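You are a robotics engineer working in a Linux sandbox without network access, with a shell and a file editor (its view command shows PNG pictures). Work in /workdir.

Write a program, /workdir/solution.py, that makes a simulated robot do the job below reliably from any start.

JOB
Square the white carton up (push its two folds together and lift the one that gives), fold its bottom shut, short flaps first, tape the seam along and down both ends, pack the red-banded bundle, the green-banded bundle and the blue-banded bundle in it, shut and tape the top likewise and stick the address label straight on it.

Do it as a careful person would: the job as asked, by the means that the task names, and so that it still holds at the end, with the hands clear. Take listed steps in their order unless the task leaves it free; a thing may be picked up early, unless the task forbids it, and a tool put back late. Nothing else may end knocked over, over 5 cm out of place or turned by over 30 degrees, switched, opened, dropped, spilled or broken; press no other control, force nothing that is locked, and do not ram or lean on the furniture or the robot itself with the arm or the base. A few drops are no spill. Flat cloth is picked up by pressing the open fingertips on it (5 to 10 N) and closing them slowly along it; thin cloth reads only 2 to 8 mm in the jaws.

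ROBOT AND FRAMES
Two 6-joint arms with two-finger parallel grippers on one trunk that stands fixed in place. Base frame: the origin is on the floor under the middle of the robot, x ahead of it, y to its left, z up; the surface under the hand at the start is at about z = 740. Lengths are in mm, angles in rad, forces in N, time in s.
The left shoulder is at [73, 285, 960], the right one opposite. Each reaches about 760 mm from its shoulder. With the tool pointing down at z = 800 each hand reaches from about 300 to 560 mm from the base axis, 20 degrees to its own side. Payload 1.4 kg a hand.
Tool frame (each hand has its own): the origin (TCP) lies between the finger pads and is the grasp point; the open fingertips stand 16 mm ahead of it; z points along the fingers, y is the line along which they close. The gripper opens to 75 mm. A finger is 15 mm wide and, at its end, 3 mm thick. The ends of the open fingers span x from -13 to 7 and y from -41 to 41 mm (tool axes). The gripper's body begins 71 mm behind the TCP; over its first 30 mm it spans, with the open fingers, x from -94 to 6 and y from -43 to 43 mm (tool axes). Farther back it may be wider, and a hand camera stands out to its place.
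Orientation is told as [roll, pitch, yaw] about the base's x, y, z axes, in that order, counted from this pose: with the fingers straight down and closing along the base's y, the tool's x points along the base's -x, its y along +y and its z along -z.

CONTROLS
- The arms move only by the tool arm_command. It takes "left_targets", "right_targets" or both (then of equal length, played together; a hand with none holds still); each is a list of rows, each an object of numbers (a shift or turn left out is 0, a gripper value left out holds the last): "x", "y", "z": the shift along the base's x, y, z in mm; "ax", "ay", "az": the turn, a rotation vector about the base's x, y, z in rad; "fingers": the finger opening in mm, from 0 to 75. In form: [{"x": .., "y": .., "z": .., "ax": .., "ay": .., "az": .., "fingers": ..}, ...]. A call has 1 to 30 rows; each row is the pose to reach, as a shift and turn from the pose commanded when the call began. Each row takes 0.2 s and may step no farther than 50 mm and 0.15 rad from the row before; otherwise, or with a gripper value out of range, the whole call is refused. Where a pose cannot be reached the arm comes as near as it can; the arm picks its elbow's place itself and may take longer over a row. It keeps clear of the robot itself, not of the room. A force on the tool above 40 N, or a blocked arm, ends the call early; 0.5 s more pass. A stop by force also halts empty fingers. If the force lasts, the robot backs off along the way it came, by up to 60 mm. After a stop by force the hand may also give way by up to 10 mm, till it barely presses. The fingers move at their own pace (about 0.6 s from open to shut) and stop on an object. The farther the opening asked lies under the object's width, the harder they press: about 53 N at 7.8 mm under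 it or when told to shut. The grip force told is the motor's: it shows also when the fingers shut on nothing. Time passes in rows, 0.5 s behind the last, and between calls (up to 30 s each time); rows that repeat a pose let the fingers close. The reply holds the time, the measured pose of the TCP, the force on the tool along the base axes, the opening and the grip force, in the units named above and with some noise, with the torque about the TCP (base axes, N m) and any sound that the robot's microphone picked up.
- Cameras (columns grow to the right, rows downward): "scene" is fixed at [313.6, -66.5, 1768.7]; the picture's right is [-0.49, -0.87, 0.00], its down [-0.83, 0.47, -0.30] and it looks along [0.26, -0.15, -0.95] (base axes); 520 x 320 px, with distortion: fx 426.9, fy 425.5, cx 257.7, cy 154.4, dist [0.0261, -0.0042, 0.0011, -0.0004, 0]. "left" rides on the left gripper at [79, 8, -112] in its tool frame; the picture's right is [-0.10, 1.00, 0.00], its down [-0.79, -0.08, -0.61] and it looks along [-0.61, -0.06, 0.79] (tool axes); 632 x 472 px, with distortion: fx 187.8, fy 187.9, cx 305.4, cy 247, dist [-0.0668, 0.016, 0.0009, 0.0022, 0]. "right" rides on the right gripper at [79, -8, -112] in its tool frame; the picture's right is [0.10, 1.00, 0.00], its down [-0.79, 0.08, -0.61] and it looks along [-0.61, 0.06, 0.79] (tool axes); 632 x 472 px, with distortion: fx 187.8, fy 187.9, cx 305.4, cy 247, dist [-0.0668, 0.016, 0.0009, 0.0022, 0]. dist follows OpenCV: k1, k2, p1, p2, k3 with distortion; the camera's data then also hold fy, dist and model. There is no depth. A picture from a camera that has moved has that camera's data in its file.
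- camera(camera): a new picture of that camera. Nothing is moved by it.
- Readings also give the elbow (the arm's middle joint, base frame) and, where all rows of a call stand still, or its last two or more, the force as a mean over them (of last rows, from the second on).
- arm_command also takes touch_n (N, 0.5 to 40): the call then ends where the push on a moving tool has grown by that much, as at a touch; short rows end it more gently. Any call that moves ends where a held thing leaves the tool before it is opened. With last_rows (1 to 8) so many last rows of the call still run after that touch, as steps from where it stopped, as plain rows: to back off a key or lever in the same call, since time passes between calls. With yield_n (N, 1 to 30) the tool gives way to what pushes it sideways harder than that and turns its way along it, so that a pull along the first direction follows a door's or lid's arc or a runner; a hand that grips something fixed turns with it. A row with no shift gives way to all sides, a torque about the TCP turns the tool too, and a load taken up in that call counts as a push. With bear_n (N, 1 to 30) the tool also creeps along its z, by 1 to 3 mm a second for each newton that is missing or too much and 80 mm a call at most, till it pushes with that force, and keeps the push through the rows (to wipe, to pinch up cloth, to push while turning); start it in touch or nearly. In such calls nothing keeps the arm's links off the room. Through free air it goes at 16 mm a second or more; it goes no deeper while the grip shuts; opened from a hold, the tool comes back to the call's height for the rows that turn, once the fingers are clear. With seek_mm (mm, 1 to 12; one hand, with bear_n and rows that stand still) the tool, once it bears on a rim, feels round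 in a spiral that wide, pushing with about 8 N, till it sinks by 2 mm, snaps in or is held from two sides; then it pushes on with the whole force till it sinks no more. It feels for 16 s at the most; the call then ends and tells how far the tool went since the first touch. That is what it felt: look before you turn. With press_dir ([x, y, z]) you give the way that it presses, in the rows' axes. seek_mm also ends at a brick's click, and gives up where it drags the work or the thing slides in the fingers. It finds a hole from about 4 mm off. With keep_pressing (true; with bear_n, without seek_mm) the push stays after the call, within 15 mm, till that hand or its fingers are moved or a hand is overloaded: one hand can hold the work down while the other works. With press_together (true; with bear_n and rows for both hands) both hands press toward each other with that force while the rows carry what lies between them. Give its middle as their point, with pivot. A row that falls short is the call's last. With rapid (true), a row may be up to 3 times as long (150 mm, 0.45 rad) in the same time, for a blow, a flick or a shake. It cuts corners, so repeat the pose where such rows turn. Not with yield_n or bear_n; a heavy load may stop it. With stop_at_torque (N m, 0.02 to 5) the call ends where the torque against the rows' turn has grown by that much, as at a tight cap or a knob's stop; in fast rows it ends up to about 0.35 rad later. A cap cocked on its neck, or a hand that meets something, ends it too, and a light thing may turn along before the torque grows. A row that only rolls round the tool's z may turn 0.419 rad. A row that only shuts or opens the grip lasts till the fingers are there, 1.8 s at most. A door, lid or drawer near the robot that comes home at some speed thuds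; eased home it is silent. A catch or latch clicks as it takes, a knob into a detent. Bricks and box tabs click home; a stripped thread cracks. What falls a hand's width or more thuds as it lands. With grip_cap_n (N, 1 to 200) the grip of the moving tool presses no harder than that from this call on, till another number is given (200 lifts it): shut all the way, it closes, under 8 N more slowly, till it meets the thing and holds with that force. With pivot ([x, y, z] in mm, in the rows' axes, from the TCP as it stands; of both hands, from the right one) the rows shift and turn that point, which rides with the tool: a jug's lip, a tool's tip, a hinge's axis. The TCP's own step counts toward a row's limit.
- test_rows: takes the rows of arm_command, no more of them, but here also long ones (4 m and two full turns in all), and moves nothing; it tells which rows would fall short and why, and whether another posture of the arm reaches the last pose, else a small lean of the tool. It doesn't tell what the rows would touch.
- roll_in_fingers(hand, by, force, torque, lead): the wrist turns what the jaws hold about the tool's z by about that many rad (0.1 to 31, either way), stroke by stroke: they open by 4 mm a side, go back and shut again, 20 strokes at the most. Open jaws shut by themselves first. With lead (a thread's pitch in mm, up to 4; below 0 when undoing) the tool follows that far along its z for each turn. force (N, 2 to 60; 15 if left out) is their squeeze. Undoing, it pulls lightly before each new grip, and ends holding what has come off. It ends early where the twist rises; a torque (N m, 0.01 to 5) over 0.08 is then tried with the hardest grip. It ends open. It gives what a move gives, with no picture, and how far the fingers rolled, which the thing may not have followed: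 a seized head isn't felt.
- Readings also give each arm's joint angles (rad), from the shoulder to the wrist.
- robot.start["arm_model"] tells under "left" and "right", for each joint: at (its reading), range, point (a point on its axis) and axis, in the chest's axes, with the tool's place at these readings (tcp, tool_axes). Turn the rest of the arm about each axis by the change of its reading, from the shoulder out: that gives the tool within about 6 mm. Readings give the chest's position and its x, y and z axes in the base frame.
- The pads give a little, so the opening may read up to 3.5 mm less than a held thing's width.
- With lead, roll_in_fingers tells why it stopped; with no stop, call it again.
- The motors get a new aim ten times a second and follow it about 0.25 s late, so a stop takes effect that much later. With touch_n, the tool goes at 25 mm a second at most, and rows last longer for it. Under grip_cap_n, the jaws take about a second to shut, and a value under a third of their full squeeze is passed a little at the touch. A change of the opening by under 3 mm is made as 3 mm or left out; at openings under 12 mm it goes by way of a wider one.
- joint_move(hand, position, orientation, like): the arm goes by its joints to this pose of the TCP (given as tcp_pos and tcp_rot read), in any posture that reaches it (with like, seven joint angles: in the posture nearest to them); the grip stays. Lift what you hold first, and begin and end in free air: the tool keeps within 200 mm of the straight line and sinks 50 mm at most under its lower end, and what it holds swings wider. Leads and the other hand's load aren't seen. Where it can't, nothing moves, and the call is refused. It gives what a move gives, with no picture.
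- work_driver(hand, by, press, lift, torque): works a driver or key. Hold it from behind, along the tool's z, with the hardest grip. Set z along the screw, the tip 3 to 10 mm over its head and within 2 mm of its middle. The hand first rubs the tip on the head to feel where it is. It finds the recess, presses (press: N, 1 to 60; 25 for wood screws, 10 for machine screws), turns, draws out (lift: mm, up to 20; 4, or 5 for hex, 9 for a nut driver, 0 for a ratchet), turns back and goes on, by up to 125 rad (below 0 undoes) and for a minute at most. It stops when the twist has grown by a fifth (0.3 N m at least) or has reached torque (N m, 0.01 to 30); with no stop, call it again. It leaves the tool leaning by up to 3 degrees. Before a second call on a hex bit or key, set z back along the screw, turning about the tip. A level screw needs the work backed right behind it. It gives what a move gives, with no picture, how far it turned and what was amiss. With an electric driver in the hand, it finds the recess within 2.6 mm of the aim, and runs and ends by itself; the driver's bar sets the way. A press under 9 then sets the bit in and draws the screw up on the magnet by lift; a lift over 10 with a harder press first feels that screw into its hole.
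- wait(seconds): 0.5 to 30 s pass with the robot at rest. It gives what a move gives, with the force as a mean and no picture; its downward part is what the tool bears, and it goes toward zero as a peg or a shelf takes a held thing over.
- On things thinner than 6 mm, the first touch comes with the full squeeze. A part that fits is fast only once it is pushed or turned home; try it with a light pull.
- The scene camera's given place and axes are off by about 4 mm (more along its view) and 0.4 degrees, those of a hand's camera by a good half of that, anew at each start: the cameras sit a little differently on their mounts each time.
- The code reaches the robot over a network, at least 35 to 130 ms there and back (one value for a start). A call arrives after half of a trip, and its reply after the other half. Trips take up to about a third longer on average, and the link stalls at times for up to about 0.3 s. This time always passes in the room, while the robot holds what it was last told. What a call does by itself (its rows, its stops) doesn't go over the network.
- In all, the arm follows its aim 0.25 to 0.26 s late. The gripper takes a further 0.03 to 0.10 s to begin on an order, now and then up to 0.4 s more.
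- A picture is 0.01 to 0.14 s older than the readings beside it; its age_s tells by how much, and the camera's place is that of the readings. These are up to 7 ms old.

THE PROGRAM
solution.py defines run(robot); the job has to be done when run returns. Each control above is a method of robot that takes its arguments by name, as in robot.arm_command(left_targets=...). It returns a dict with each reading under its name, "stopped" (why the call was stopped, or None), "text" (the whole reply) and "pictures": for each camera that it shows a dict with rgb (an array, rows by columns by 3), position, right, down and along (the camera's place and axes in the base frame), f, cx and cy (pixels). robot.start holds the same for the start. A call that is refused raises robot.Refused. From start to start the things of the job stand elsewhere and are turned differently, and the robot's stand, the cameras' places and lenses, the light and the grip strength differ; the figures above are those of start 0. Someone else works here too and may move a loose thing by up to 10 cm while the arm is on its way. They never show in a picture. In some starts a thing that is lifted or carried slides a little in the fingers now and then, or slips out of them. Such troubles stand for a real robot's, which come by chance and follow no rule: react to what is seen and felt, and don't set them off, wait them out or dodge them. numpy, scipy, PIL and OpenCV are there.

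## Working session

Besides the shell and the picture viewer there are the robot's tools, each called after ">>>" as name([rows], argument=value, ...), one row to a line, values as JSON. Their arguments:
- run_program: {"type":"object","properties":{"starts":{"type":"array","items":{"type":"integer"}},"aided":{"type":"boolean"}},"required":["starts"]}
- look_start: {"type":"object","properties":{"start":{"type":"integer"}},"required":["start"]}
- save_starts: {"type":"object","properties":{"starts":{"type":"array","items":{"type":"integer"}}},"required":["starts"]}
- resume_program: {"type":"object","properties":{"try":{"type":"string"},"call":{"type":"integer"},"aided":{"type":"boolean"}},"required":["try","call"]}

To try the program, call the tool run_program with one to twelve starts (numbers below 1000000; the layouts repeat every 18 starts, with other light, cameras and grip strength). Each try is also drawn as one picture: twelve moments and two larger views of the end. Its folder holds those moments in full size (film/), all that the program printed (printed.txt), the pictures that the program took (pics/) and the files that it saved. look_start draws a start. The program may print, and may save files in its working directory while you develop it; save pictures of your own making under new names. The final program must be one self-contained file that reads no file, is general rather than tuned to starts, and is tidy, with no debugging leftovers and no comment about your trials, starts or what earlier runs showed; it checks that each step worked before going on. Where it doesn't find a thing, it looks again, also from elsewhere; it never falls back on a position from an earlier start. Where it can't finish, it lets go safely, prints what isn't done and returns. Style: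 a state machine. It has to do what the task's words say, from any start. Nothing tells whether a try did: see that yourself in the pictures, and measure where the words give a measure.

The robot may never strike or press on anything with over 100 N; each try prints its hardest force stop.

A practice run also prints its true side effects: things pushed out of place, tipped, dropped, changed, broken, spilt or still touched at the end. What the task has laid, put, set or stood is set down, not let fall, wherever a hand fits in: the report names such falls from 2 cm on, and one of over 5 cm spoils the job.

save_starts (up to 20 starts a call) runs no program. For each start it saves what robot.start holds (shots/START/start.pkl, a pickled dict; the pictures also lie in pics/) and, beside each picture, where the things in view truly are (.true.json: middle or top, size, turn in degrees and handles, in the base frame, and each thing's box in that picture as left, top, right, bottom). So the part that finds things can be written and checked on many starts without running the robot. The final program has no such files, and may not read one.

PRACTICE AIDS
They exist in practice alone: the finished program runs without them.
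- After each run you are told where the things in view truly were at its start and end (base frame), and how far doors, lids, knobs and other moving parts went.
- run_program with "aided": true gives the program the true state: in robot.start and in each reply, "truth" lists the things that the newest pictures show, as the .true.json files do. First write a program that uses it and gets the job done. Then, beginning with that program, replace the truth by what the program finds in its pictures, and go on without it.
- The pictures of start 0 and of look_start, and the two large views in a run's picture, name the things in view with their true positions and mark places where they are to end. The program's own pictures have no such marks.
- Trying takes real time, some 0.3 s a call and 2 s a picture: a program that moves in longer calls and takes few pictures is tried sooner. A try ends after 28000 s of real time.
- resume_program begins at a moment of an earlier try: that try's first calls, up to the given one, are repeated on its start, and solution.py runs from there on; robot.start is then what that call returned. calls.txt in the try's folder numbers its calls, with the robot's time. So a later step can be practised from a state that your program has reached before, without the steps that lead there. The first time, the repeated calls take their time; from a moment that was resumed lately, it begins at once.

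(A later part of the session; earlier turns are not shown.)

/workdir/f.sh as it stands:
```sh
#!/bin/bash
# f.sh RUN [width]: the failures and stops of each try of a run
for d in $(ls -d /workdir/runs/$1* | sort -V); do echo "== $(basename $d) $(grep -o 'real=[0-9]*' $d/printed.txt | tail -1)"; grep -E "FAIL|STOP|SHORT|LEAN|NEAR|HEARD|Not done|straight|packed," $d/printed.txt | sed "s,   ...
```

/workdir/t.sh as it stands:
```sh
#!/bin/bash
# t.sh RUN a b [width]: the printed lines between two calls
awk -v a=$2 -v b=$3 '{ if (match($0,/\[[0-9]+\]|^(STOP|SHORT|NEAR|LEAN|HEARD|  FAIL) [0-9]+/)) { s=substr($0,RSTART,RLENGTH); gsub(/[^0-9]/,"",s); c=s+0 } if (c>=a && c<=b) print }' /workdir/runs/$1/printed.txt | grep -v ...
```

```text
truly, at the end (base frame, mm): white carton middle [330.0, -218.0, 793.0], turned 84.0 degrees; red-banded bundle middle [424.0, -176.0, 764.0], turned 84.0 degrees; blue-banded bundle middle [94.0, -136.0, 873.0], turned -28.0 degrees; address label middle [660.0, -149.0, 815.0], turned -109.0 degrees; white carton left top flap middle [396.0, -334.0, 878.0], turned to 0.0 degrees (shut 90.0, open 0.0); white carton front top flap middle [330.0, -218.0, 882.0], turned to -0.2 degrees (shut 90.0, open 0.0); white carton left wall middle [396.0, -334.0, 793.0], turned to 87.4 degrees (shut 90.0, open 0.0); white carton back top flap middle [484.0, -227.0, 881.0], turned to 0.4 degrees (shut 90.0, open 0.0); carton leaflet middle [510.0, -487.0, 873.0], turned -126.0 degrees; white carton left bottom flap middle [398.0, -296.0, 746.0], turned to 89.7 degrees (shut 90.0, open 0.0); white carton right top flap middle [418.0, -111.0, 878.0], turned to -1.1 degrees (shut 90.0, open 0.0); white carton back wall middle [484.0, -227.0, 792.0],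 turned to 92.6 degrees (shut 90.0, open 0.0)
truly, parts that move: white carton left top flap turns from 90 (shut) to 0 (open) degrees: 0 at the start, 0 to 0 on the way, 0 at the end; white carton left wall turns from 90 (shut) to 0 (open) degrees: 2 at the start, 2 to 135 on the way, 87.4 at the end; white carton front top flap turns from 90 (shut) to 0 (open) degrees: 0 at the start, -4.1 to 3.2 on the way, -0.2 at the end; white carton left bottom flap turns from 90 (shut) to 0 (open) degrees: 0 at the start, -5.3 to 100.3 on the way, 89.7 at the end; white carton front bottom flap turns from 90 (shut) to 0 (open) degrees: 0 at the start, -1.6 to 90 on the way, 89.8 at the end; white carton back top flap turns from 90 (shut) to 0 (open) degrees: 0 at the start, -0.6 to 3.6 on the way, 0.4 at the end; white carton back wall turns from 90 (shut) to 0 (open) degrees: 178 at the start, 45 to 178 on the way, 92.6 at the end; white carton back bottom flap turns from 90 (shut) to 0 (open) degrees: 0 at the start, -3.4 to 90.2 on the way, 89.8 at the end

start 191: the program ran to its end; ended at 1452 s after 752 calls; force stops 0; side effects: none; picture: runs/122_start191/film.png
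truly, at the start (base frame, mm): white carton middle [371.0, -111.0, 742.0], turned -137.0 degrees; red-banded bundle middle [682.0, 93.0, 757.0], turned -57.0 degrees; white carton inside top [340.0, -78.0, 818.0], turned -137.0 degrees; green-banded bundle middle [469.0, 85.0, 757.0], turned 31.0 degrees; blue-banded bundle middle [573.0, 157.0, 757.0], turned -122.0 degrees; address label middle [725.0, -115.0, 815.0], turned -141.0 degrees; white carton back wall middle [261.0, -213.0, 751.0], turned to 178.0 degrees (shut 90.0, open 0.0); white carton back bottom flap middle [200.0, -148.0, 751.0], turned to 0.0 degrees (shut 90.0, open 0.0); white carton left wall middle [396.0, -87.0, 748.0], turned to 2.0 degrees (shut 90.0, open 0.0); white carton front bottom flap middle [310.0, -46.0, 742.0], turned to 0.0 degrees (shut 90.0, open 0.0); white carton left bottom flap middle [338.0, -25.0, 748.0], turned to 0.0 degrees (shut 90.0, open 0.0); white carton back top flap middle [322.0, -278.0, 751.0], turned to 0.0 degrees (shut 90.0, open 0.0); white carton right bottom flap middle [177.0, -175.0, 744.0], turned to -0.0 degrees (shut 90.0, open 0.0); white carton front top flap middle [431.0, -176.0, 742.0], turned to 0.0 degrees (shut 90.0, open 0.0); white carton left top flap middle [454.0, -149.0, 748.0], turned to 0.0 degrees (shut 90.0, open 0.0)
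truly, at the end (base frame, mm): white carton middle [408.0, -198.0, 792.0], turned 98.0 degrees; address label middle [454.0, -194.0, 845.0], turned -172.0 degrees; red tape gun middle [186.0, -552.0, 769.0], turned -39.0 degrees; white carton left top flap middle [495.0, -263.0, 839.0], turned to 89.7 degrees (shut 90.0, open 0.0); white carton front top flap middle [445.0, -193.0, 843.0], turned to 90.0 degrees (shut 90.0, open 0.0); white carton left wall middle [500.0, -301.0, 792.0], turned to 91.7 degrees (shut 90.0, open 0.0); white carton back top flap middle [523.0, -187.0, 843.0], turned to 89.6 degrees (shut 90.0, open 0.0)
truly, parts that move: white carton back wall turns from 90 (shut) to 0 (open) degrees: 178 at the start, 45 to 178 on the way, 88.3 at the end; white carton back bottom flap turns from 90 (shut) to 0 (open) degrees: 0 at the start, -3.8 to 90.3 on the way, 90 at the end; white carton left wall turns from 90 (shut) to 0 (open) degrees: 2 at the start, 2 to 135 on the way, 91.7 at the end; white carton front bottom flap turns from 90 (shut) to 0 (open) degrees: 0 at the start, -1.4 to 90.3 on the way, 90 at the end; white carton left bottom flap turns from 90 (shut) to 0 (open) degrees: 0 at the start, -5.9 to 102.7 on the way, 89.7 at the end; white carton back top flap turns from 90 (shut) to 0 (open) degrees: 0 at the start, -2.3 to 90 on the way, 89.6 at the end; white carton right bottom flap turns from 90 (shut) to 0 (open) degrees: -0 at the start, -0 to 117.6 on the way, 89.7 at the end; white carton front top flap turns from 90 (shut) to 0 (open) degrees: 0 at the start, -3.2 to 90.3 on the way, 90 at the end

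start 192: the program ran to its end; ended at 1692 s after 875 calls; force stops 1, the hardest at 44 N; side effects: none; picture: runs/122_start192/film.png
truly, at the start (base frame, mm): red-banded bundle middle [666.0, -38.0, 757.0], turned -79.0 degrees; white carton inside top [321.0, -184.0, 818.0], turned -121.0 degrees; green-banded bundle middle [521.0, -51.0, 757.0], turned 118.0 degrees; blue-banded bundle middle [588.0, -323.0, 757.0], turned 115.0 degrees; address label middle [741.0, -181.0, 815.0], turned -140.0 degrees; white carton left wall middle [378.0, -177.0, 748.0], turned to 2.0 degrees (shut 90.0, open 0.0); white carton front bottom flap middle [284.0, -161.0, 742.0], turned to 0.0 degrees (shut 90.0, open 0.0); white carton left bottom flap middle [305.0, -133.0, 748.0], turned to 0.0 degrees (shut 90.0, open 0.0); white carton back wall middle [282.0, -335.0, 751.0], turned to 178.0 degrees (shut 90.0, open 0.0); white carton back bottom flap middle [206.0, -289.0, 751.0], turned to 0.0 degrees (shut 90.0, open 0.0); white carton front top flap middle [436.0, -253.0, 742.0], turned to 0.0 degrees (shut 90.0, open 0.0); white carton left top flap middle [450.0, -220.0, 748.0], turned to 0.0 degrees (shut 90.0, open 0.0); white carton right wall middle [264.0, -365.0, 744.0], turned to 2.0 degrees (shut 90.0, open 0.0); white carton back top flap middle [358.0, -381.0, 751.0], turned to 0.0 degrees (shut 90.0, open 0.0); white carton right top flap middle [337.0, -409.0, 744.0], turned to -0.0 degrees (shut 90.0, open 0.0); red tape gun middle [193.0, -541.0, 769.0], turned -36.0 degrees
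truly, at the end (base frame, mm): white carton middle [355.0, -303.0, 793.0], turned 62.0 degrees; address label middle [344.0, -314.0, 833.0], turned 61.0 degrees; white carton left top flap middle [388.0, -408.0, 839.0], turned to 89.7 degrees (shut 90.0, open 0.0); white carton front top flap middle [389.0, -321.0, 843.0], turned to 90.0 degrees (shut 90.0, open 0.0); white carton back top flap middle [455.0, -363.0, 843.0], turned to 89.7 degrees (shut 90.0, open 0.0); white carton left wall middle [369.0, -440.0, 792.0], turned to 92.0 degrees (shut 90.0, open 0.0); white carton right top flap middle [456.0, -276.0, 839.0], turned to 89.7 degrees (shut 90.0, open 0.0); red tape gun middle [199.0, -545.0, 769.0], turned -34.0 degrees; white carton back wall middle [488.0, -381.0, 792.0], turned to 88.0 degrees (shut 90.0, open 0.0); white carton right wall middle [475.0, -244.0, 792.0], turned to 92.0 degrees (shut 90.0, open 0.0)
truly, parts that move: white carton left wall turns from 90 (shut) to 0 (open) degrees: 2 at the start, 2 to 135 on the way, 92 at the end; white carton front bottom flap turns from 90 (shut) to 0 (open) degrees: 0 at the start, -1.6 to 90.1 on the way, 89.9 at the end; white carton left bottom flap turns from 90 (shut) to 0 (open) degrees: 0 at the start, -5.3 to 101.2 on the way, 89.7 at the end; white carton back wall turns from 90 (shut) to 0 (open) degrees: 178 at the start, 45 to 178 on the way, 88 at the end; white carton back bottom flap turns from 90 (shut) to 0 (open) degrees: 0 at the start, -5.2 to 90.3 on the way, 89.9 at the end; white carton front top flap turns from 90 (shut) to 0 (open) degrees: 0 at the start, -2.7 to 90.3 on the way, 90 at the end; white carton left top flap turns from 90 (shut) to 0 (open) degrees: 0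 at the start, 0 to 98.7 on the way, 89.7 at the end; white carton right wall turns from 90 (shut) to 0 (open) degrees: 2 at the start, 2 to 135 on the way, 92 at the end

start 193: the program ran to its end; ended at 1567 s after 797 calls; force stops 0; side effects: none; picture: runs/122_start193/film.png
truly, at the start (base frame, mm): red-banded bundle middle [554.0, -24.0, 757.0], turned 110.0 degrees; white carton inside top [300.0, -204.0, 818.0], turned -134.0 degrees; green-banded bundle middle [442.0, -66.0, 757.0], turned -23.0 degrees; blue-banded bundle middle [532.0, -218.0, 757.0], turned 125.0 degrees; address label middle [667.0, -176.0, 815.0], turned -138.0 degrees; white carton left wall middle [357.0, -209.0, 748.0], turned to 2.0 degrees (shut 90.0, open 0.0); white carton back wall middle [229.0, -342.0, 751.0], turned to 178.0 degrees (shut 90.0, open 0.0); white carton front bottom flap middle [269.0, -173.0, 742.0], turned to 0.0 degrees (shut 90.0, open 0.0); white carton left bottom flap middle [296.0, -150.0, 748.0], turned to 0.0 degrees (shut 90.0, open 0.0); white carton front top flap middle [397.0, -296.0, 742.0], turned to 0.0 degrees (shut 90.0, open 0.0); white carton left top flap middle [418.0, -268.0, 748.0], turned to 0.0 degrees (shut 90.0, open 0.0); white carton back bottom flap middle [165.0, -281.0, 751.0], turned to 0.0 degrees (shut 90.0, open 0.0); white carton back top flap middle [292.0, -404.0, 751.0], turned to 0.0 degrees (shut 90.0, open 0.0); carton leaflet middle [522.0, -499.0, 873.0], turned -136.0 degrees; red tape gun middle [121.0, -594.0, 769.0], turned -29.0 degrees; label feeder middle [685.0, -195.0, 777.0], turned -138.0 degrees
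truly, at the end (base frame, mm): white carton middle [329.0, -248.0, 792.0], turned 83.0 degrees; address label middle [371.0, -255.0, 845.0], turned 175.0 degrees; white carton left top flap middle [395.0, -327.0, 839.0], turned to 89.7 degrees (shut 90.0, open 0.0); white carton front top flap middle [367.0, -253.0, 843.0], turned to 90.0 degrees (shut 90.0, open 0.0); white carton left wall middle [392.0, -365.0, 792.0], turned to 87.4 degrees (shut 90.0, open 0.0); white carton back top flap middle [444.0, -255.0, 843.0], turned to 89.8 degrees (shut 90.0, open 0.0); carton leaflet middle [522.0, -499.0, 873.0], turned -136.0 degrees; white carton right top flap middle [416.0, -181.0, 839.0], turned to 89.7 degrees (shut 90.0, open 0.0); white carton back wall middle [482.0, -260.0, 792.0], turned to 92.6 degrees (shut 90.0, open 0.0); red tape gun middle [121.0, -594.0, 769.0], turned -28.0 degrees
truly, parts that move: white carton left wall turns from 90 (shut) to 0 (open) degrees: 2 at the start, 2 to 135 on the way, 87.4 at the end; white carton back wall turns from 90 (shut) to 0 (open) degrees: 178 at the start, 45 to 178 on the way, 92.6 at the end; white carton front bottom flap turns from 90 (shut) to 0 (open) degrees: 0 at the start, -1.6 to 90 on the way, 90 at the end; white carton left bottom flap turns from 90 (shut) to 0 (open) degrees: 0 at the start, -5.3 to 99.7 on the way, 89.7 at the end; white carton front top flap turns from 90 (shut) to 0 (open) degrees: 0 at the start, -6.3 to 90.3 on the way, 90 at the end; white carton left top flap turns from 90 (shut) to 0 (open) degrees: 0 at the start, 0 to 98.6 on the way, 89.7 at the end; white carton back bottom flap turns from 90 (shut) to 0 (open) degrees: 0 at the start, -4.2 to 90.2 on the way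, 90 at the end; white carton back top flap turns from 90 (shut) to 0 (open) degrees: 0 at the start, -2.6 to 90 on the way, 89.8 at the end

start 194: the program ran to its end; ended at 1592 s after 794 calls; force stops 0; side effects: none; picture: runs/122_start194/film.png
truly, at the start (base frame, mm): red-banded bundle middle [593.0, 50.0, 757.0], turned -37.0 degrees; white carton inside top [280.0, -216.0, 818.0], turned -135.0 degrees; green-banded bundle middle [368.0, -28.0, 757.0], turned -131.0 degrees; blue-banded bundle middle [453.0, -84.0, 757.0], turned 21.0 degrees; address label middle [590.0, -110.0, 815.0], turned -135.0 degrees; white carton left wall middle [336.0, -223.0, 748.0], turned to 2.0 degrees (shut 90.0, open 0.0); white carton left bottom flap middle [276.0, -163.0, 748.0], turned to 0.0 degrees (shut 90.0, open 0.0); white carton back wall middle [205.0, -354.0, 751.0], turned to 178.0 degrees (shut 90.0, open 0.0); white carton left top flap middle [396.0, -283.0, 748.0], turned to 0.0 degrees (shut 90.0, open 0.0); white carton front bottom flap middle [248.0, -185.0, 742.0], turned to 0.0 degrees (shut 90.0, open 0.0); white carton front top flap middle [374.0, -310.0, 742.0], turned to 0.0 degrees (shut 90.0, open 0.0); white carton back bottom flap middle [142.0, -291.0, 751.0], turned to 0.0 degrees (shut 90.0, open 0.0); white carton back top flap middle [268.0, -416.0, 751.0], turned to 0.0 degrees (shut 90.0, open 0.0); carton leaflet middle [505.0, -547.0, 873.0], turned -135.0 degrees; label feeder middle [609.0, -128.0, 777.0], turned -135.0 degrees
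truly, at the end (base frame, mm): white carton middle [327.0, -254.0, 792.0], turned 85.0 degrees; address label middle [370.0, -259.0, 845.0], turned 174.0 degrees; white carton left top flap middle [396.0, -335.0, 839.0], turned to 89.7 degrees (shut 90.0, open 0.0); white carton front top flap middle [365.0, -258.0, 843.0], turned to 90.0 degrees (shut 90.0, open 0.0); white carton left wall middle [393.0, -373.0, 792.0], turned to 90.2 degrees (shut 90.0, open 0.0); white carton back top flap middle [442.0, -266.0, 843.0], turned to 89.8 degrees (shut 90.0, open 0.0); carton leaflet middle [505.0, -547.0, 873.0], turned -135.0 degrees; white carton right top flap middle [410.0, -188.0, 839.0], turned to 89.7 degrees (shut 90.0, open 0.0); white carton back wall middle [480.0, -269.0, 792.0], turned to 89.8 degrees (shut 90.0, open 0.0); red tape gun middle [29.0, -549.0, 769.0], turned -34.0 degrees
truly, parts that move: white carton left wall turns from 90 (shut) to 0 (open) degrees: 2 at the start, 2 to 135 on the way, 90.2 at the end; white carton left bottom flap turns from 90 (shut) to 0 (open) degrees: 0 at the start, -5.6 to 99.8 on the way, 89.7 at the end; white carton back wall turns from 90 (shut) to 0 (open) degrees: 178 at the start, 45 to 178 on the way, 89.8 at the end; white carton left top flap turns from 90 (shut) to 0 (open) degrees: 0 at the start, 0 to 98.2 on the way, 89.7 at the end; white carton front bottom flap turns from 90 (shut) to 0 (open) degrees: 0 at the start, -1.5 to 90 on the way, 90 at the end; white carton front top flap turns from 90 (shut) to 0 (open) degrees: 0 at the start, -7.4 to 90.3 on the way, 90 at the end; white carton back bottom flap turns from 90 (shut) to 0 (open) degrees: 0 at the start, -4.4 to 90.3 on the way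, 90 at the end; white carton back top flap turns from 90 (shut) to 0 (open) degrees: 0 at the start, -2.3 to 90.1 on the way, 89.8 at the end

start 197: the program ran to its end; ended at 1611 s after 802 calls; force stops 0; side effects: none; picture: runs/122_start197/film.png
truly, at the start (base frame, mm): white carton middle [388.0, -292.0, 742.0], turned -117.0 degrees; red-banded bundle middle [671.0, -99.0, 757.0], turned 14.0 degrees; white carton inside top [348.0, -271.0, 818.0], turned -117.0 degrees; green-banded bundle middle [536.0, -51.0, 757.0], turned 14.0 degrees; blue-banded bundle middle [632.0, -246.0, 757.0], turned -13.0 degrees; address label middle [773.0, -175.0, 815.0], turned -120.0 degrees; white carton front bottom flap middle [309.0, -251.0, 742.0], turned to 0.0 degrees (shut 90.0, open 0.0); white carton left bottom flap middle [329.0, -221.0, 748.0], turned to 0.0 degrees (shut 90.0, open 0.0); white carton back bottom flap middle [240.0, -384.0, 751.0], turned to 0.0 degrees (shut 90.0, open 0.0); white carton left wall middle [404.0, -260.0, 748.0], turned to 2.0 degrees (shut 90.0, open 0.0); white carton back wall middle [319.0, -425.0, 751.0], turned to 178.0 degrees (shut 90.0, open 0.0); white carton right bottom flap middle [228.0, -417.0, 744.0], turned to -0.0 degrees (shut 90.0, open 0.0); white carton front top flap middle [467.0, -332.0, 742.0], turned to 0.0 degrees (shut 90.0, open 0.0); white carton left top flap middle [480.0, -299.0, 748.0], turned to 0.0 degrees (shut 90.0, open 0.0); white carton back top flap middle [398.0, -466.0, 751.0], turned to 0.0 degrees (shut 90.0, open 0.0); red tape gun middle [238.0, -651.0, 769.0], turned -44.0 degrees
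truly, at the end (base frame, mm): white carton middle [267.0, -260.0, 792.0], turned 66.0 degrees; address label middle [311.0, -274.0, 846.0], turned -24.0 degrees; white carton left top flap middle [307.0, -355.0, 839.0], turned to 89.7 degrees (shut 90.0, open 0.0); white carton front top flap middle [302.0, -275.0, 843.0], turned to 90.0 degrees (shut 90.0, open 0.0); white carton back top flap middle [375.0, -301.0, 844.0], turned to 89.3 degrees (shut 90.0, open 0.0); white carton left wall middle [293.0, -390.0, 792.0], turned to 87.4 degrees (shut 90.0, open 0.0); white carton right top flap middle [370.0, -221.0, 839.0], turned to 89.7 degrees (shut 90.0, open 0.0); white carton back wall middle [410.0, -316.0, 792.0], turned to 92.6 degrees (shut 90.0, open 0.0); white carton right wall middle [384.0, -186.0, 792.0], turned to 87.4 degrees (shut 90.0, open 0.0); red tape gun middle [234.0, -655.0, 769.0], turned -42.0 degrees
truly, parts that move: white carton front bottom flap turns from 90 (shut) to 0 (open) degrees: 0 at the start, -1.6 to 90 on the way, 90 at the end; white carton left bottom flap turns from 90 (shut) to 0 (open) degrees: 0 at the start, -5.1 to 101 on the way, 89.7 at the end; white carton back bottom flap turns from 90 (shut) to 0 (open) degrees: 0 at the start, -3.9 to 90.3 on the way, 90 at the end; white carton left wall turns from 90 (shut) to 0 (open) degrees: 2 at the start, 2 to 135 on the way, 87.4 at the end; white carton back wall turns from 90 (shut) to 0 (open) degrees: 178 at the start, 45 to 178 on the way, 92.6 at the end; white carton right bottom flap turns from 90 (shut) to 0 (open) degrees: -0 at the start, -0 to 104.6 on the way, 89.7 at the end; white carton front top flap turns from 90 (shut) to 0 (open) degrees: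 0 at the start, -0.5 to 90.3 on the way, 90 at the end; white carton left top flap turns from 90 (shut) to 0 (open) degrees: 0 at the start, 0 to 98.7 on the way, 89.7 at the end
```

```bash
cd /workdir; ./f.sh 122 170 14
```

```text
== 122_start180 real=2114
NEAR 104 right wall -9
SHORT 317 right row 1 (row 1: the arm can't take that pose from this posture; short by 0.0 mm and 0.052 rad)
HEARD 371 snap
 424 the red-banded bundle is not where it was @pack:2891 < pick_bundle:1607 < see_bundle:1599
HEARD 669 rip, snap, rip
HEARD 675 snap
The carton is packed, taped and labelled.
== 122_start182 real=2104
 87 the green-banded bundle lies beyond this grip @shelve:1748 < bring_on:1734 < to_shelf:1677 < move_bundle:1664
HEARD 440 snap
HEARD 755 rip, snap, rip
HEARD 761 snap
The carton is packed, taped and labelled.
== 122_start183 real=1985
HEARD 324 snap
NEAR 568 right wall 0
NEAR 570 right wall -1
NEAR 571 right wall 2
HEARD 581 rip, snap, rip
HEARD 587 snap
The carton is packed, taped and labelled.
== 122_start184 real=2148
HEARD 360 snap
HEARD 616 rip, snap, rip
HEARD 622 snap
The carton is packed, taped and labelled.
== 122_start186 real=2566
 160 the carton cannot be stood up @stand_up:2096
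HEARD 454 snap
HEARD 753 rip, snap, rip
HEARD 759 snap
The carton is packed, taped and labelled.
== 122_start187 real=2100
HEARD 343 snap
 361 the hands cannot turn the carton over here @turn_over:2834 < roll_carton:2806
LEAN 370 right up to 4 N forearm 
NEAR 370 right leaflet 0
LEAN 371 right up to 6 N forearm 
NEAR 371 right leaflet -1
HEARD 636 rip, snap, rip
HEARD 642 snap
The carton is packed, taped and labelled.
== 122_start188 real=2184
HEARD 415 snap
SHORT 423 right row 1 (row 1: the arm can't take that pose from this posture; short by 0.0 mm and 0.052 rad)
 524 the green-banded bundle does not go in @pack:2911
SHORT 529 right row 7 (row 7: the arm would meet the robot's body; short by 18.0 mm and 0.087 rad)
SHORT 532 right row 8 (row 8: the arm would meet the robot's body; short by 19.0 mm and 0.087 rad)
SHORT 535 right row 7 (row 7: the arm would meet the robot's body; short by 7.0 mm and 0.035 rad)
SHORT 540 right row 3 (row 3: the arm would meet the robot's body; short by 9.0 mm and 0.035 rad)
SHORT 543 right row 9 (row 9: the arm would meet the robot's body; short by 27.0 mm and 0.122 rad)
SHORT 546 right row 12 (row 12: the arm would meet the robot's body; short by 22.0 mm and 0.017 rad)
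STOP 551 stopped in row 9 (right hand): the force on the tool changed by as much as was asked; the commanded pose now lies on the row's line, as far along as t
SHORT 551 right row 9 (row 9: the arm would meet the robot's body; short by 15.0 mm and 0.0 rad)
HEARD 554 thud
 608 the green-banded bundle is lost @pack:2885 < find_bundle:1588
 640 the green-banded bundle is lost @pack:2885 < find_bundle:1588
== 122_start191 real=2119
SHORT 109 left row 9 (row 9: the arm would meet the robot's body; short by 3.0 mm and 0.0 rad)
 111 no free way for the left arm @shelve:1748 < bring_on:1734 < to_shelf:1677 < move_bundle:1665
NEAR 116 left wall 2
SHORT 311 right row 1 (row 1: the arm would meet the robot's body; short by 18.0 mm and 0.052 rad)
 312 Stopped a move was cut short: right hand out of reach, approached as far as the arm can @take_gun:2491 < move_gun:2472 < pick_gun:2399 < move:524
HEARD 384 snap
HEARD 635 rip, snap, rip
HEARD 641 snap
The carton is packed, taped and labelled.
== 122_start192 real=2434
STOP 105 stopped in row 25 (right hand): the arm was blocked (hand on something outside); the commanded pose is now the measured one
 107 Stopped a move was cut short: stopped in row 25 (right hand): the arm was blocked (hand on something outside); the commanded pose is now the measured one @shelve:174
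 352 the tape gun has slid in the fingers @take_gun:2485
STOP 360 stopped in row 3 (right hand): the force on the tool passed its limit at 44 N (the readings are from after the stop); the commanded pose is now the me
HEARD 419 snap
HEARD 674 rip, snap, rip
HEARD 680 snap
 790 the label is not to be seen in the hand @stick_label:3103 < aim_label:3096
 822 the label is not to be seen on the carton @press_label:3150 < see_label:3142
 832 the label is not to be seen on the carton @press_label:3150 < see_label:3142
 842 the label is not to be seen on the carton @press_label:3150 < see_label:3142
 852 the label is not to be seen on the carton @press_label:3150 < see_label:3142
 862 the label is not to be seen on the carton @press_label:3150 < see_label:3142
 872 the label is not to be seen on the carton @press_label:3150 < see_label:3142
== 122_start193 real=2183
HEARD 434 snap
HEARD 726 rip, snap, rip
HEARD 732 snap
The carton is packed, taped and labelled.
== 122_start194 real=2313
 89 the blue-banded bundle is not where it was @shelve:1748 < bring_on:1734 < to_shelf:1677 < move_bundle:1664
NEAR 107 right wall -14
HEARD 442 snap
HEARD 722 rip, snap, rip
HEARD 728 snap
The carton is packed, taped and labelled.
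== 122_start197 real=2286
SHORT 109 right row 4 (row 4: the arm would meet the robot's body; short by 8.0 mm and 0.0 rad)
 110 Stopped a move was cut short: right hand out of reach, approached as far as the arm can @shelve:1748 < bring_on:1734 < to_shelf:1677 < move_bundle:1665
HEARD 433 snap
HEARD 696 rip, snap, rip
HEARD 702 snap
The carton is packed, taped and labelled.
```

```bash
cd /workdir; ./t.sh 122_start188 470 610 210 | head -70; cat src/n_pack.py
```

```text
 [470] at the flap | [ 399. -220. 793.] yaw -100 th 87 L-0 R0 F1 B0 | l1,1,1 r0,-0,-2
 [472] lifted | [ 399. -216. 809.] yaw -99 [-0.02 -0.06 1. ] th 87 L-0 R0 F-2 B0 | l-0,1,-8 r0,-0,-2
 [474] carried | [ 409. -219. 818.] yaw -95 [-0.01 -0.06 1. ] th 87 L-0 R0 F-2 B0 | l-1,1,0 r1,-0,-2
 [476] down | [ 410. -220. 795.] yaw -95 th 87 L-0 R0 F-0 B0 | l1,-1,3 r1,-0,-2
 [478] let go | [ 409. -220. 793.] yaw -95 th 87 L-0 R0 F-0 B0 | l2,-0,1 r0,-0,-1
[478] -> line_up t=1002 real=1729
 find_carton (-0 -3 0 y-0.7 s-0 2 1 1 2)
 [483] line up 0.12 0.11 [ 408. -224. 793.5] -96 | [ 409. -220. 793.] yaw -95 th 87 L-0 R0 F-0 B0 | l2,1,1 r-1,0,0
[483] -> pack t=0 real=1742
 [483] red [0.87 0.97] | [ 409. -220. 793.] yaw -95 th 87 L-0 R0 F-0 B0 | l2,1,1 r-1,0,0
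 locate 485 0.81 
 [488] at the bundle | [ 408. -220. 793.] yaw -95 th 87 L-0 R0 F-0 B0 | l1,1,1 r-2,-0,1
 [494] hold (array([-30.1 , -1.49, 24.3 ]), array([ 0.09, 0.36, -0.49])) | [ 410. -220. 793.] yaw -95 th 87 L-0 R0 F2 B0 | l2,1,2 r1,-1,2
 [498] 1 | [ 410. -220. 793.] yaw -95 th 87 L-0 R0 F2 B0 | l2,1,2 r1,-1,0
 [499] 2 | [ 410. -220. 793.] yaw -95 th 87 L-0 R0 F2 B0 | l2,0,2 r1,-1,1
 [500] 3 | [ 410. -221. 793.] yaw -95 th 87 L-0 R0 F2 B0 | l2,0,2 r1,0,1
 [501] 4 | [ 410. -221. 793.] yaw -95 th 87 L-0 R0 F2 B0 | l2,0,2 r2,0,1
 locate 505 1.00 
 [505] in [-53.51 9.68 -49.59] | [ 410. -220. 793.] yaw -95 th 87 L-0 R0 F1 B0 | l1,0,2 r1,-1,-5
[505] -> pack t=0 real=1781
 [505] green [-2.67 0.79] | [ 410. -220. 793.] yaw -95 th 87 L-0 R0 F1 B0 | l1,0,2 r1,-1,-5
 locate 507 1.00 
 [509] at the bundle | [ 410. -221. 793.] yaw -95 th 87 L-0 R0 F1 B0 | l1,0,2 r-1,1,2
 [515] hold (array([31.51, -0.01, 30.16]), array([0.04, 0.16, 0.04])) | [ 412. -242. 793.] yaw -91 th 87 L-0 R0 F2 B0 | l1,0,2 r1,-1,2
 [520] 1 | [ 412. -242. 793.] yaw -91 th 87 L-0 R0 F2 B0 | l1,0,2 r-1,1,3
 [521] 2 | [ 412. -242. 793.] yaw -91 th 87 L-0 R0 F2 B0 | l1,0,2 r-3,1,9
 [522] 3 | [ 405. -237. 793.] yaw -96 th 87 L-1 R0 F1 B0 | l1,0,2 r-7,1,0
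 [523] 4 | [ 405. -237. 793.] yaw -96 th 87 L-1 R0 F1 B0 | l1,0,2 r2,3,25
 FAIL 524 Failed the green-banded bundle does not go in at: pack:2911
pack: the green-banded bundle does not go in
SHORT 529 right row 7 (row 7: the arm would meet the robot's body; short by 18.0 mm and 0.087 rad)
SHORT 532 right row 8 (row 8: the arm would meet the robot's body; short by 19.0 mm and 0.087 rad)
SHORT 535 right row 7 (row 7: the arm would meet the robot's body; short by 7.0 mm and 0.035 rad)
SHORT 540 right row 3 (row 3: the arm would meet the robot's body; short by 9.0 mm and 0.035 rad)
SHORT 543 right row 9 (row 9: the arm would meet the robot's body; short by 27.0 mm and 0.122 rad)
SHORT 546 right row 12 (row 12: the arm would meet the robot's body; short by 22.0 mm and 0.017 rad)
STOP 551 row 9 (right hand): the force on the tool changed by as much as was asked; the commanded pose now lies on the row's line, as far along as t
SHORT 551 right row 9 (row 9: the arm would meet the robot's body; short by 15.0 mm and 0.0 rad)
HEARD 554 thud
[556] -> line_up t=1145 real=1878
 find_carton (-1 -3 0 y-0.8 s-0 2 -1 1 -1)
 [560] line up -0.05 0.11 [ 408. -224. 793.5] -96 | [ 406. -237. 793.] yaw -96 th 87 L-1 R0 F2 B0 | l0,0,0 r-0,0,-0
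 [569] at the flap | [ 406. -237. 793.] yaw -96 th 87 L-1 R0 F2 B0 | l0,-1,-3 r-1,1,0
 [571] lifted | [ 398. -230. 804.] yaw -95 [-0.02 -0.12 0.99] th 87 L-1 R0 F-4 B0 | l-3,-1,-11 r-1,1,0
 [573] carried | [ 404. -220. 817.] yaw -95 [-0. -0.1 0.99] th 87 L-1 R0 F-4 B0 | l-1,-1,0 r-1,1,0
 [575] down | [ 409. -223. 797.] yaw -95 [ 0. -0.05 1. ] th 87 L-1 R0 F-2 B0 | l1,-1,5 r-0,1,0
 [577] let go | [ 407. -222. 793.] yaw -96 th 87 L-1 R0 F-0 B0 | l3,1,3 r-1,1,0
[577] -> line_up t=1179 real=1913
 find_carton (-1 -3 0 y-1.0 s-0 3 1 1 2)
 [582] line up 0.09 0.11 [ 408. -224. 793.5] -96 | [ 407. -223. 793.] yaw -96 th 87 L-1 R0 F-0 B0 | l0,2,-0 r1,-1,0
[582] -> pack t=0 real=1926
 locate 584 0.00 
 [584] in None | [ 407. -223. 793.] yaw -96 th 87 L-1 R0 F-0 B0 | l0,2,-0 r1,-1,0
 locate 588 0.00 
 [588] in None | [ 407. -223. 793.] yaw -96 th 87 L-1 R0 F-0 B0 | l0,1,-0 r0,0,1
 locate 592 0.00 
 [592] in None | [ 407. -223. 793.] yaw -96 th 87 L-1 R0 F-0 B0 | l-0,1,-0 r-0,-1,-1
 locate 594 0.00 
 locate 594 0.00 
 locate 594 0.00 
 locate 596 0.00 
 locate 608 0.00 
 FAIL 608 Failed the green-banded bundle is lost at: pack:2885 < find_bundle:1588
pack: the green-banded bundle is lost


# ---------------------------------------------------------------- packing

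FLOOR = Pose((2 * BOARD - HALF[2]) * Z, about(Z, math.pi))      # in the carton's frame, x to its left
PACKING = dict(zip(BANDS, ([(40, 186, 16), (42, 150, 12), (48, 100, 9), (54, 45, 8), (53, 8, 8)],
                           [(-40, 186, 16), (-42, 150, 13), (-48, 100, 12), (-55, 42, 12), (-50, 9, 12)],
                           [(0, 186, 16), (0, 150, 12), (0, 100, 8), (0, 39, 6)])))     # x, z and roll, from the top


def packing_path(colour):
    """A bundle's poses on its way into the carton: to the left end, to the right end, or on top of those two."""
    return stack([FLOOR @ Pose([x, -8, z], about(X, -roll * DEG)) for x, z, roll in PACKING[colour]])


def pack(job):
    """Lays the next bundle in the carton."""
    arm, colour = job.right, next(colour for colour in BANDS if colour not in job.packed)
    bundles, grips = packing_path(colour), PACK_GRIPS[colour]
    if 'bundle ' + colour not in job.things:
        if is_packed(job, colour):
            return line_up
        find_bundle(job, colour)
    scores = grip_scores(job, arm, colour, job.bundles[colour], grips)
    job.trace(colour, scores)
    if scores.max() < 0.1:
        bring_on(job, [colour])
        return pack
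    pick_bundle(job, arm, colour, grips[scores.argmax()], grips[0])
    carry_bundle(job, arm, job.carton.pose @ bundles[0] @ grips[0] + 28 * Z, 28)
    job.see_hold(arm, BANDS[colour], grips[0], BUNDLE_BALLS, (24, 15))
    slide = arm.grasp.p - grips[0].p
    sight = unit(grips[0].at(arm.mount.p) - BUNDLE * Z)     # along this line the picture tells little
    slide -= sight * (sight @ slide)
    arm.hold(grips[0] + slide, BUNDLE_BALLS, 0.8)
    if norm(slide) > 8:
        raise Failed(f'the {colour}-banded bundle has slid in the fingers')
    carton = sight_carton(job, job.shot(arm), 9, rise=4)
    if not carton:
        raise Failed('the carton is not where it was')
    path = carton.pose @ bundles @ grips[0]
    job.move(arm, path[0])
    job.settle(arm, 2)
    for stage in range(1, len(path.p)):
        job.move(arm, path[stage], speed=60)
        job.trace(stage)
        if lag(arm)[2] > 12:
            job.follow({arm: [Step(pose) for pose in path[stage - 1::-1]]}, 80)
            raise Failed(f'the {colour}-banded bundle does not go in')
    job.grip(arm, 66)
    job.follow({arm: [Step(pose) for pose in path[-2::-1]]}, 80)
    if not is_packed(job, colour):
        raise Failed(f'the {colour}-banded bundle does not lie in the carton')
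    return pack if len(job.packed) < len(BANDS) else line_up


def is_packed(job, colour):
    """Sees and notes whether a bundle lies in its place in the carton, low enough for the flaps to shut."""
    for number in range(3):
        carton = glance(job, job.right)
        place = carton.pose @ Pose(packing_path(colour).p[-1] - 7 * Z)
        shot = job.look_from(job.right, place.at(FOOT), slant=0.9, afresh=True) if number else job.shot(job.right)
        found = locate_bundle([shot], colour, place, 30, rise=10)
        job.trace('in', found and carton.pose.local(found.p))
        if found and found.p[2] + BUNDLE[2] < carton.lid.p[2]:
            job.packed.append(colour)
            break
    return colour in job.packed
```

```bash
cd /workdir; ./t.sh 122_start192 750 830 230 | head -60; cat src/o_label.py
```

```text
 [752] 0 0 | [ 481. -166. 792.] yaw -100 th 92 L90 R90 F90 B90 | l-1,-3,-2 r-1,2,-1
 [753] 0 3 | [ 481. -165. 792.] yaw -100 th 92 L90 R90 F90 B90 | l4,-3,1 r-4,1,0
 [754] 0 8.0 | [ 484. -164. 792.] yaw -99 th 92 L90 R90 F90 B90 | l0,-1,1 r-1,1,1
 [755] 2 8.0 | [ 452. -288. 792.] yaw -114 th 92 L90 R90 F90 B90 | l-4,-4,-6 r-5,6,2
 [756] 3 8.0 | [ 431. -348. 792.] yaw -121 th 92 L90 R90 F90 B90 | l-4,-9,-13 r-4,5,1
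 [757] 3 0 | [ 430. -351. 792.] yaw -122 th 92 L90 R90 F90 B90 | l-3,-6,-14 r-1,4,0
 [758] 3 0 | [ 430. -351. 792.] yaw -122 th 92 L90 R90 F90 B90 | l2,1,-1 r-3,2,1
[758] -> reach_label t=1442 real=2231
 locate 761 1.00 (-11 -10 -0.7) z-0
 find_carton (-90 54 2 y-0.6 s-1 0 0 -0 0)
[767] -> take_label t=0 real=2250
 [767] 0.6377830761409776 right [ 7.2 -60.01 0. ] [0. 0. 1.] 5 | [ 430. -351. 792.] yaw -122 th 92 L90 R90 F90 B90 | l-1,2,-1 r-1,0,-0
 locate 770 1.00 (-10 -6 -0.7) z-5
[776] -> stick_label t=1485 real=2265
 [780] aim True (array([ 1.12, -10.13, -2.44]), array([-0.31, 0.08, 0.28])) | [ 421. -345. 792.] yaw -117 th 92 L90 R90 F90 B90 | l-1,1,5 r0,1,-0
 [782] aim True (array([ 0.57, 0.13, -0.8 ]), array([-0.23, 0.12, 0.03])) | [ 421. -345. 792.] yaw -117 th 92 L90 R90 F90 B90 | l-1,1,5 r0,-0,-1
 [785] aim True (array([ 0.29, 0.29, -0.05]), array([-0.12, -0.01, -0.07])) | [ 421. -345. 792.] yaw -117 th 92 L90 R90 F90 B90 | l-1,0,5 r1,-0,0
 [787] aim True (array([-0.32, 1.06, -0.15]), array([-0.08, -0.12, -0. ])) | [ 421. -345. 792.] yaw -117 th 92 L90 R90 F90 B90 | l-1,0,5 r-0,-1,0
 [790] aim False (array([ 0.31, -0.22, -0.24]), array([-0.07, -0.13, -0.02])) | [ 421. -345. 792.] yaw -117 th 92 L90 R90 F90 B90 | l-1,1,5 r0,1,1
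 FAIL 790 Failed the label is not to be seen in the hand at: stick_label:3103 < aim_label:3096
stick_label: the label is not to be seen in the hand
[790] -> review_label t=0 real=2292
 locate 792 0.32 (430 113 -2.8) z-76
[792] -> stick_label t=0 real=2296
 [797] aim False (array([-0.21, -8.95, -2.25]), array([-0.33, 0.65, 0.36])) | [ 421. -345. 792.] yaw -117 th 92 L90 R90 F90 B90 | l-3,3,-3 r-1,-0,0
 [803] aim True (array([ 1.26, -11.05, -1.42]), array([-0.23, 0.57, 0.14])) | [ 421. -345. 792.] yaw -117 th 92 L90 R90 F90 B90 | l1,0,-0 r0,2,-0
 [807] aim True (array([-1.08, 0.87, -1.11]), array([-0.25, 0.06, -0.07])) | [ 421. -345. 792.] yaw -117 th 92 L90 R90 F90 B90 | l1,1,-3 r-0,-1,1
 [808] laid 0.8631718864405451 [ 0.04 -0.42 -0.91] | [ 421. -345. 792.] yaw -117 th 92 L90 R90 F90 B90 | l1,1,-2 r-1,-1,3
 [813] released | [ 421. -345. 792.] yaw -117 th 92 L90 R90 F90 B90 | l-25,-35,-56 r-1,-2,2
[814] -> press_label t=1548 real=2335
 FAIL 822 Failed the label is not to be seen on the carton at: press_label:3150 < see_label:3142
press_label: the label is not to be seen on the carton
[825] -> press_label t=1577 real=2353
 locate 829 0.00 (-33 22 89.9) z18
 [829] label 0.0 [ 7.46 -16.14 3.22] 89.82048734136913 | [ 422. -342. 792.] yaw -118 th 92 L90 R90 F90 B90 | l0,1,0 r-0,2,0 | label [ 12. -82. -9.] 89 93


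# ---------------------------------------------------------------- the label

def curl(angle, line=-19):
    """Tips the label's far end down about one of the lines where it bends most."""
    return Pose(line * Y, about(X, -np.asarray(angle) * DEG)) @ Pose(-line * Y)


def label_holds():
    """Tool poses, in the label's frame, that pinch its free end from ahead or from a side."""
    headings, spins = grid(span(90, 15) * DEG, (0, math.pi)).T
    aside = np.sin(headings)[:, None]
    return placed(23 * aside * X - (43 + 3 * np.abs(aside)) * Y, about(Z, headings) @ axes(Y, y=Z) @ about(Z, spins),
                  TIP - 3 * X)


LABEL_HOLDS = label_holds()
LABEL_PLACES = stack([Pose([0, y, BOARD], about(Z, yaw * DEG)) for y, yaw in grid((-31, 31), (-90, 90))])    # on the lid
LABEL_BALLS = np.insert(grid(span(32, 32), span(51, 34), (0, -22)), 3, 9, 1)
THIRDS = np.digitize(LABEL.points[:, 1], (-19, 19))
DROOPING = LABEL[THIRDS == 0] + LABEL[THIRDS == 1].at(curl(14)) + LABEL[THIRDS == 2].at(curl(14) @ curl(4, 19))


def taking_path(hold, angle):
    """The tool, in the label's frame: looking at it, before it, round its free end, and having drawn it off."""
    grip, ahead = curl(angle) @ hold + -24 * math.sin(angle * DEG) * Z, hold.R[..., 2]
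    return stack([grip + (55 * Z - 45 * ahead), grip + -35 * ahead, grip, grip + [0, -45, 75], grip + [0, -55, 110]])


def laying_path(hold, angle):
    """The tool, in the frame of the label's place: sinking so that its far edge stays put, and drawn back."""
    down = curl(angle) @ hold
    return stack([down + [0, y, z] for y, z in ((18, 64), (18, 43), (8, 30), (2, 15), (0, 4))]
                 + [down + (8 * Z - 45 * hold.R[..., 2])])


def plan_taking(job, arm, poses):
    """For each of some poses of the carton and each hold: the best score of taking the label, and its angle."""
    angles = np.array([15, 5, 25])
    paths = job.label @ stack([taking_path(LABEL_HOLDS, angle) for angle in angles])
    score = job.rate(arm, paths, opening=30, touching=True, ignore=('arm', 'carton', 'label sheet'))
    centres, radii = arm.balls(arm.reach(paths)[0], 30)
    room = np.array([(Block(pose, 2 * (HALF + BOARD)).distance(centres) - radii).min(-1) for pose in poses])
    score = np.minimum(np.minimum(score, room / 25).min(2), 0.8) - np.abs(angles - 14)[:, None] / 300
    return score.max(1), angles[score.argmax(1)]


def plan_laying(job, arm, poses, holds):
    """For each of some poses of the carton and each hold: the best score of laying the label, its place and angle."""
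    own, ways = job.carton.at(Pose()), grid(range(len(LABEL_PLACES.p)), (25, 19, 32))
    paths = stack([own.lid @ LABEL_PLACES[int(k)] @ laying_path(holds, angle)[[0, -2, -1]] for k, angle in ways])
    tools = poses[:, None, None, None] @ paths
    score = job.rate(arm, tools, opening=12, load=NO_LOAD, ignore=('arm', 'carton'))
    helper = job.other(arm).base    # the other hand is to press just ahead of these fingers
    barred = np.maximum(norm(tools.at(70 * Z) - helper) - 620, 0) / 400
    barred += 0.5 * np.maximum((tools.R[..., 2] * unit(tools.p - helper)).sum(-1) - 0.3, 0)
    score = (np.minimum(np.minimum(score, hand_room(own, paths, 12) / 6), 0.8) - barred).min(2)
    score -= np.abs(ways[:, 1:] - 25) / 300
    return score.max(1), ways[score.argmax(1)]


def plan_label(job, poses):
    """For each of some poses of the carton: the best score of labelling it, the arm, its hold and angle."""
    plans = []
    for arm in job.arms:
        taking, angles = plan_taking(job, arm, poses)
        scores = np.minimum(taking, plan_laying(job, arm, poses, LABEL_HOLDS)[0]) - np.abs(LABEL_HOLDS.p[:, 0]) / 400
        plans.append([(score.max(), arm, LABEL_HOLDS[score.argmax()], angle[score.argmax()])
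                      for score, angle in zip(scores, angles)])
    return [max(pair, key=lambda plan: plan[0]) for pair in zip(*plans)]


def find_label(job):
    """Looks for the label where it was last, and then all over the table."""
    shot = job.look_from(job.right, job.label.at(LABEL.points[::3]), (200, 330), 0.65)
    pose = locate_label([shot], job.label, 125) or locate_label(overview(job), job.label, (300, 360))
    if not pose:
        raise Failed('the label is not on its feeder')
    job.note_label(pose)


def choose_slide(job):
    """The carton's path and the tools' poses for sliding it to where it is best labelled; None if it may stay."""
    now = plan_label(job, stack([job.carton.pose]))[0][0]
    if now > 0.5:
        return None
    changes = grid(np.arange(-200, 1, 40), np.arange(-200, 51, 50), (-50, -25, 0, 25))
    slides = [(change, *plan_slide(job, slid(job.carton.pose, change))) for change in changes]
    slides = [slide for slide in slides if slide[1] > 0.15] or slides[:1]
    goals = stack([path[-1] for _, _, path, _ in slides])
    later = np.min([[plan[0] for plan in plan_label(job, slid(goals, (off, 0, 0)))] for off in (0, 15)], 0)
    scores = [min(score, ease + 0.35) - norm(change * [1, 1, 3]) / 1500 for score, (change, ease, *_) in zip(later, slides)]
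    best = int(np.argmax(scores))
    job.trace('slide', round(now, 2), len(slides), slides[best][:2], later[best])
    return slides[best][2:] if scores[best] > now + 0.1 and slides[best][1] > 0.15 else None


def reach_label(job):
    """Slides the carton aside, if it is in the way of fetching the label or the hand would not get round to it."""
    job.rest(job.left)
    find_label(job)
    find_carton(job)
    slide = choose_slide(job)
    if not slide:
        return take_label
    carry_between(job, *slide)
    return reach_label


def take_label(job):
    """Pinches the label's free end and draws it off the feeder."""
    score, arm, hold, angle = plan_label(job, stack([job.carton.pose]))[0]
    job.trace(score, arm.name, hold.p, hold.R[:, 1], angle)
    if score < 0:
        raise Failed('no hand gets the label to the carton')
    path = taking_path(hold, angle)
    job.rest(job.other(arm))
    job.travel(arm, job.label @ path[0], 30, margin=12)
    pose, part = locate([job.shot(arm)], LABEL, job.label, 24, 8, 6, rise=6)
    if part < 0.45:
        raise Failed('the label is not where it was')
    job.move(arm, pose @ path[1], speed=80)
    job.settle(arm, 1)
    job.move(arm, pose @ path[2], speed=40)
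    if norm(lag(arm)) > 9 or job.grip(arm, 0) > 1.5:
        job.grip(arm, 30)
        job.move(arm, pose @ path[1], speed=40)
        raise Failed('the fingers do not get round the label')
    job.follow({arm: [Step(pose @ one) for one in path[3:]]}, 50)
    job.forget('label sheet')
    job.label_hold = arm, hold
    return stick_label


def pressing_poses(job, arm, spots):
    """The score of pressing on some spots with the shut fingertips, and the tool's poses there."""
    turns = TURNS[TURNS[:, 2, 2] < -0.55]
    poses = placed(spots[:, None], turns, TIP)
    score = job.rate(arm, join(poses, poses + 30 * Z), opening=0, touching=True).min(0)
    best = (np.minimum(score, 0.6) - 0.4 * turns[:, 2, 2]).argmax()
    return score[best], poses[:, best]


def aim_label(job, arm, hold):
    """Holds the label over its place, by what the other hand sees. Gives that place and the way down to it."""
    number, angle = plan_laying(job, arm, stack([job.carton.pose]), stack([hold]))[1][0, 0]
    place, eye = LABEL_PLACES[int(number)], job.other(arm)
    arm.hold(hold, LABEL_BALLS)
    job.travel(arm, job.carton.lid @ place @ laying_path(hold, angle)[0], margin=10, pace=0.7)
    arm.hold()
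    points, last = (arm.aim.pose @ hold.inverse()).at(DROOPING.points[::3]), None
    for attempt in range(5):
        job.settle(arm, 1)
        shot = job.shot(eye) if last else job.look_from(eye, points, (150, 240), 0.85, attempt > 0)
        carton, seen = sight_carton(job, shot, 30, rise=4), locate_held(shot, DROOPING, hold, 4, arm)
        job.trace('aim', carton is not None, seen and (seen.p - hold.p, turn_of(seen.R @ hold.R.T) / DEG))
        if carton and seen:
            hold, last = seen, carton.lid @ place @ laying_path(seen, angle)
            shift, turned = arm.true_pose().gap(last[0])
            if shift < 4 and turned < 2.5 * DEG:
                return carton.lid @ place, last
            job.move(arm, last[0], speed=60)
        else:
            last = None
    raise Failed('the label is not to be seen in the hand')


def stick_label(job):
    """Lays the label on the lid; the other hand holds it there while the fingers come away from its glue."""
    arm, hold = job.label_hold
    helper = job.other(arm)
    place, path = aim_label(job, arm, hold)
    with suppress(Failed):
        job.follow({arm: [Step(pose) for pose in path[:-1]]}, 40)
        job.settle(arm, 5, 1)
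        score, (press,) = pressing_poses(job, helper, place.at([[0, 26, 0]]))
        job.trace('laid', score, press.R[:, 2])
        if score > 0:
            job.travel(helper, press + 35 * Z, 0, margin=8)
            job.follow({helper: [Step(press), Step(press, -8 * Z)]}, 50)
    job.grip(arm, 12)
    job.label_hold, job.label_place = None, job.carton.lid.inverse() @ place
    job.move(arm, path[-1], speed=30)
    job.trace('released')
    job.follow({helper: [Step(helper.aim.pose), Step(helper.aim.pose + 50 * Z)]}, 80)
    return press_label


def review_label(job):
    """Finds out whether the label is on the carton already, still on its feeder, or in the hand."""
    if job.label_place:
        return press_label
    shot = job.look_from(job.other(job.label_hold[0]), job.label.at(LABEL.points[::3]), (200, 380), 0.55)
    if not locate_label([shot], job.label, 30):
        return stick_label
    job.label_hold = None
    return reach_label


def see_label(job, arm):
    """The label's pose on the lid."""
    for attempt in range(3):
        place = job.carton.lid @ job.label_place
        shot = job.look_from(arm, place.at(LABEL.points[::3]), (170, 260), 0.85, attempt > 0)
        carton = sight_carton(job, shot, 30, rise=4)
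        if carton:
            pose, part = locate([shot], LABEL, carton.lid @ job.label_place, 18, 12, 4)
            job.trace('label', part, (carton.lid.inverse() @ pose).p, yaw_of(carton.lid.inverse() @ pose) / DEG)
            if part > 0.4:
                return carton.lid.inverse() @ pose
    raise Failed('the label is not to be seen on the carton')


def press_label(job):
    """Presses the label on all over, and sees that it lies straight and wholly on the lid."""
    spots = grid((-25, 0, 25), (40, 0, -40), [0])
    arm = max(job.arms, key=lambda one: one.reach(placed((job.carton.lid @ job.label_place).p, READ_UPRIGHT, TIP))[1])
    job.rest(job.other(arm))
    label = see_label(job, arm)
    poses = pressing_poses(job, arm, (job.carton.lid @ label).at(spots))[1]
    job.travel(arm, poses[0] + 30 * Z, 0, margin=10)
    for pose in poses:
        job.follow({arm: [Step(pose + 25 * Z), Step(pose), *[Step(pose, -10 * Z)] * 3, Step(pose), Step(pose + 25 * Z)]}, 80)
    label = see_label(job, arm)
    job.rest(arm)
    if abs(label.R[0, 0]) > math.sin(6 * DEG) or (np.abs(label.at(LABEL.points)[:, :2]) > HALF[:2] + BOARD + 1).any():
        print('The label is stuck on, but it does not lie straight on the lid.')
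    return None
```

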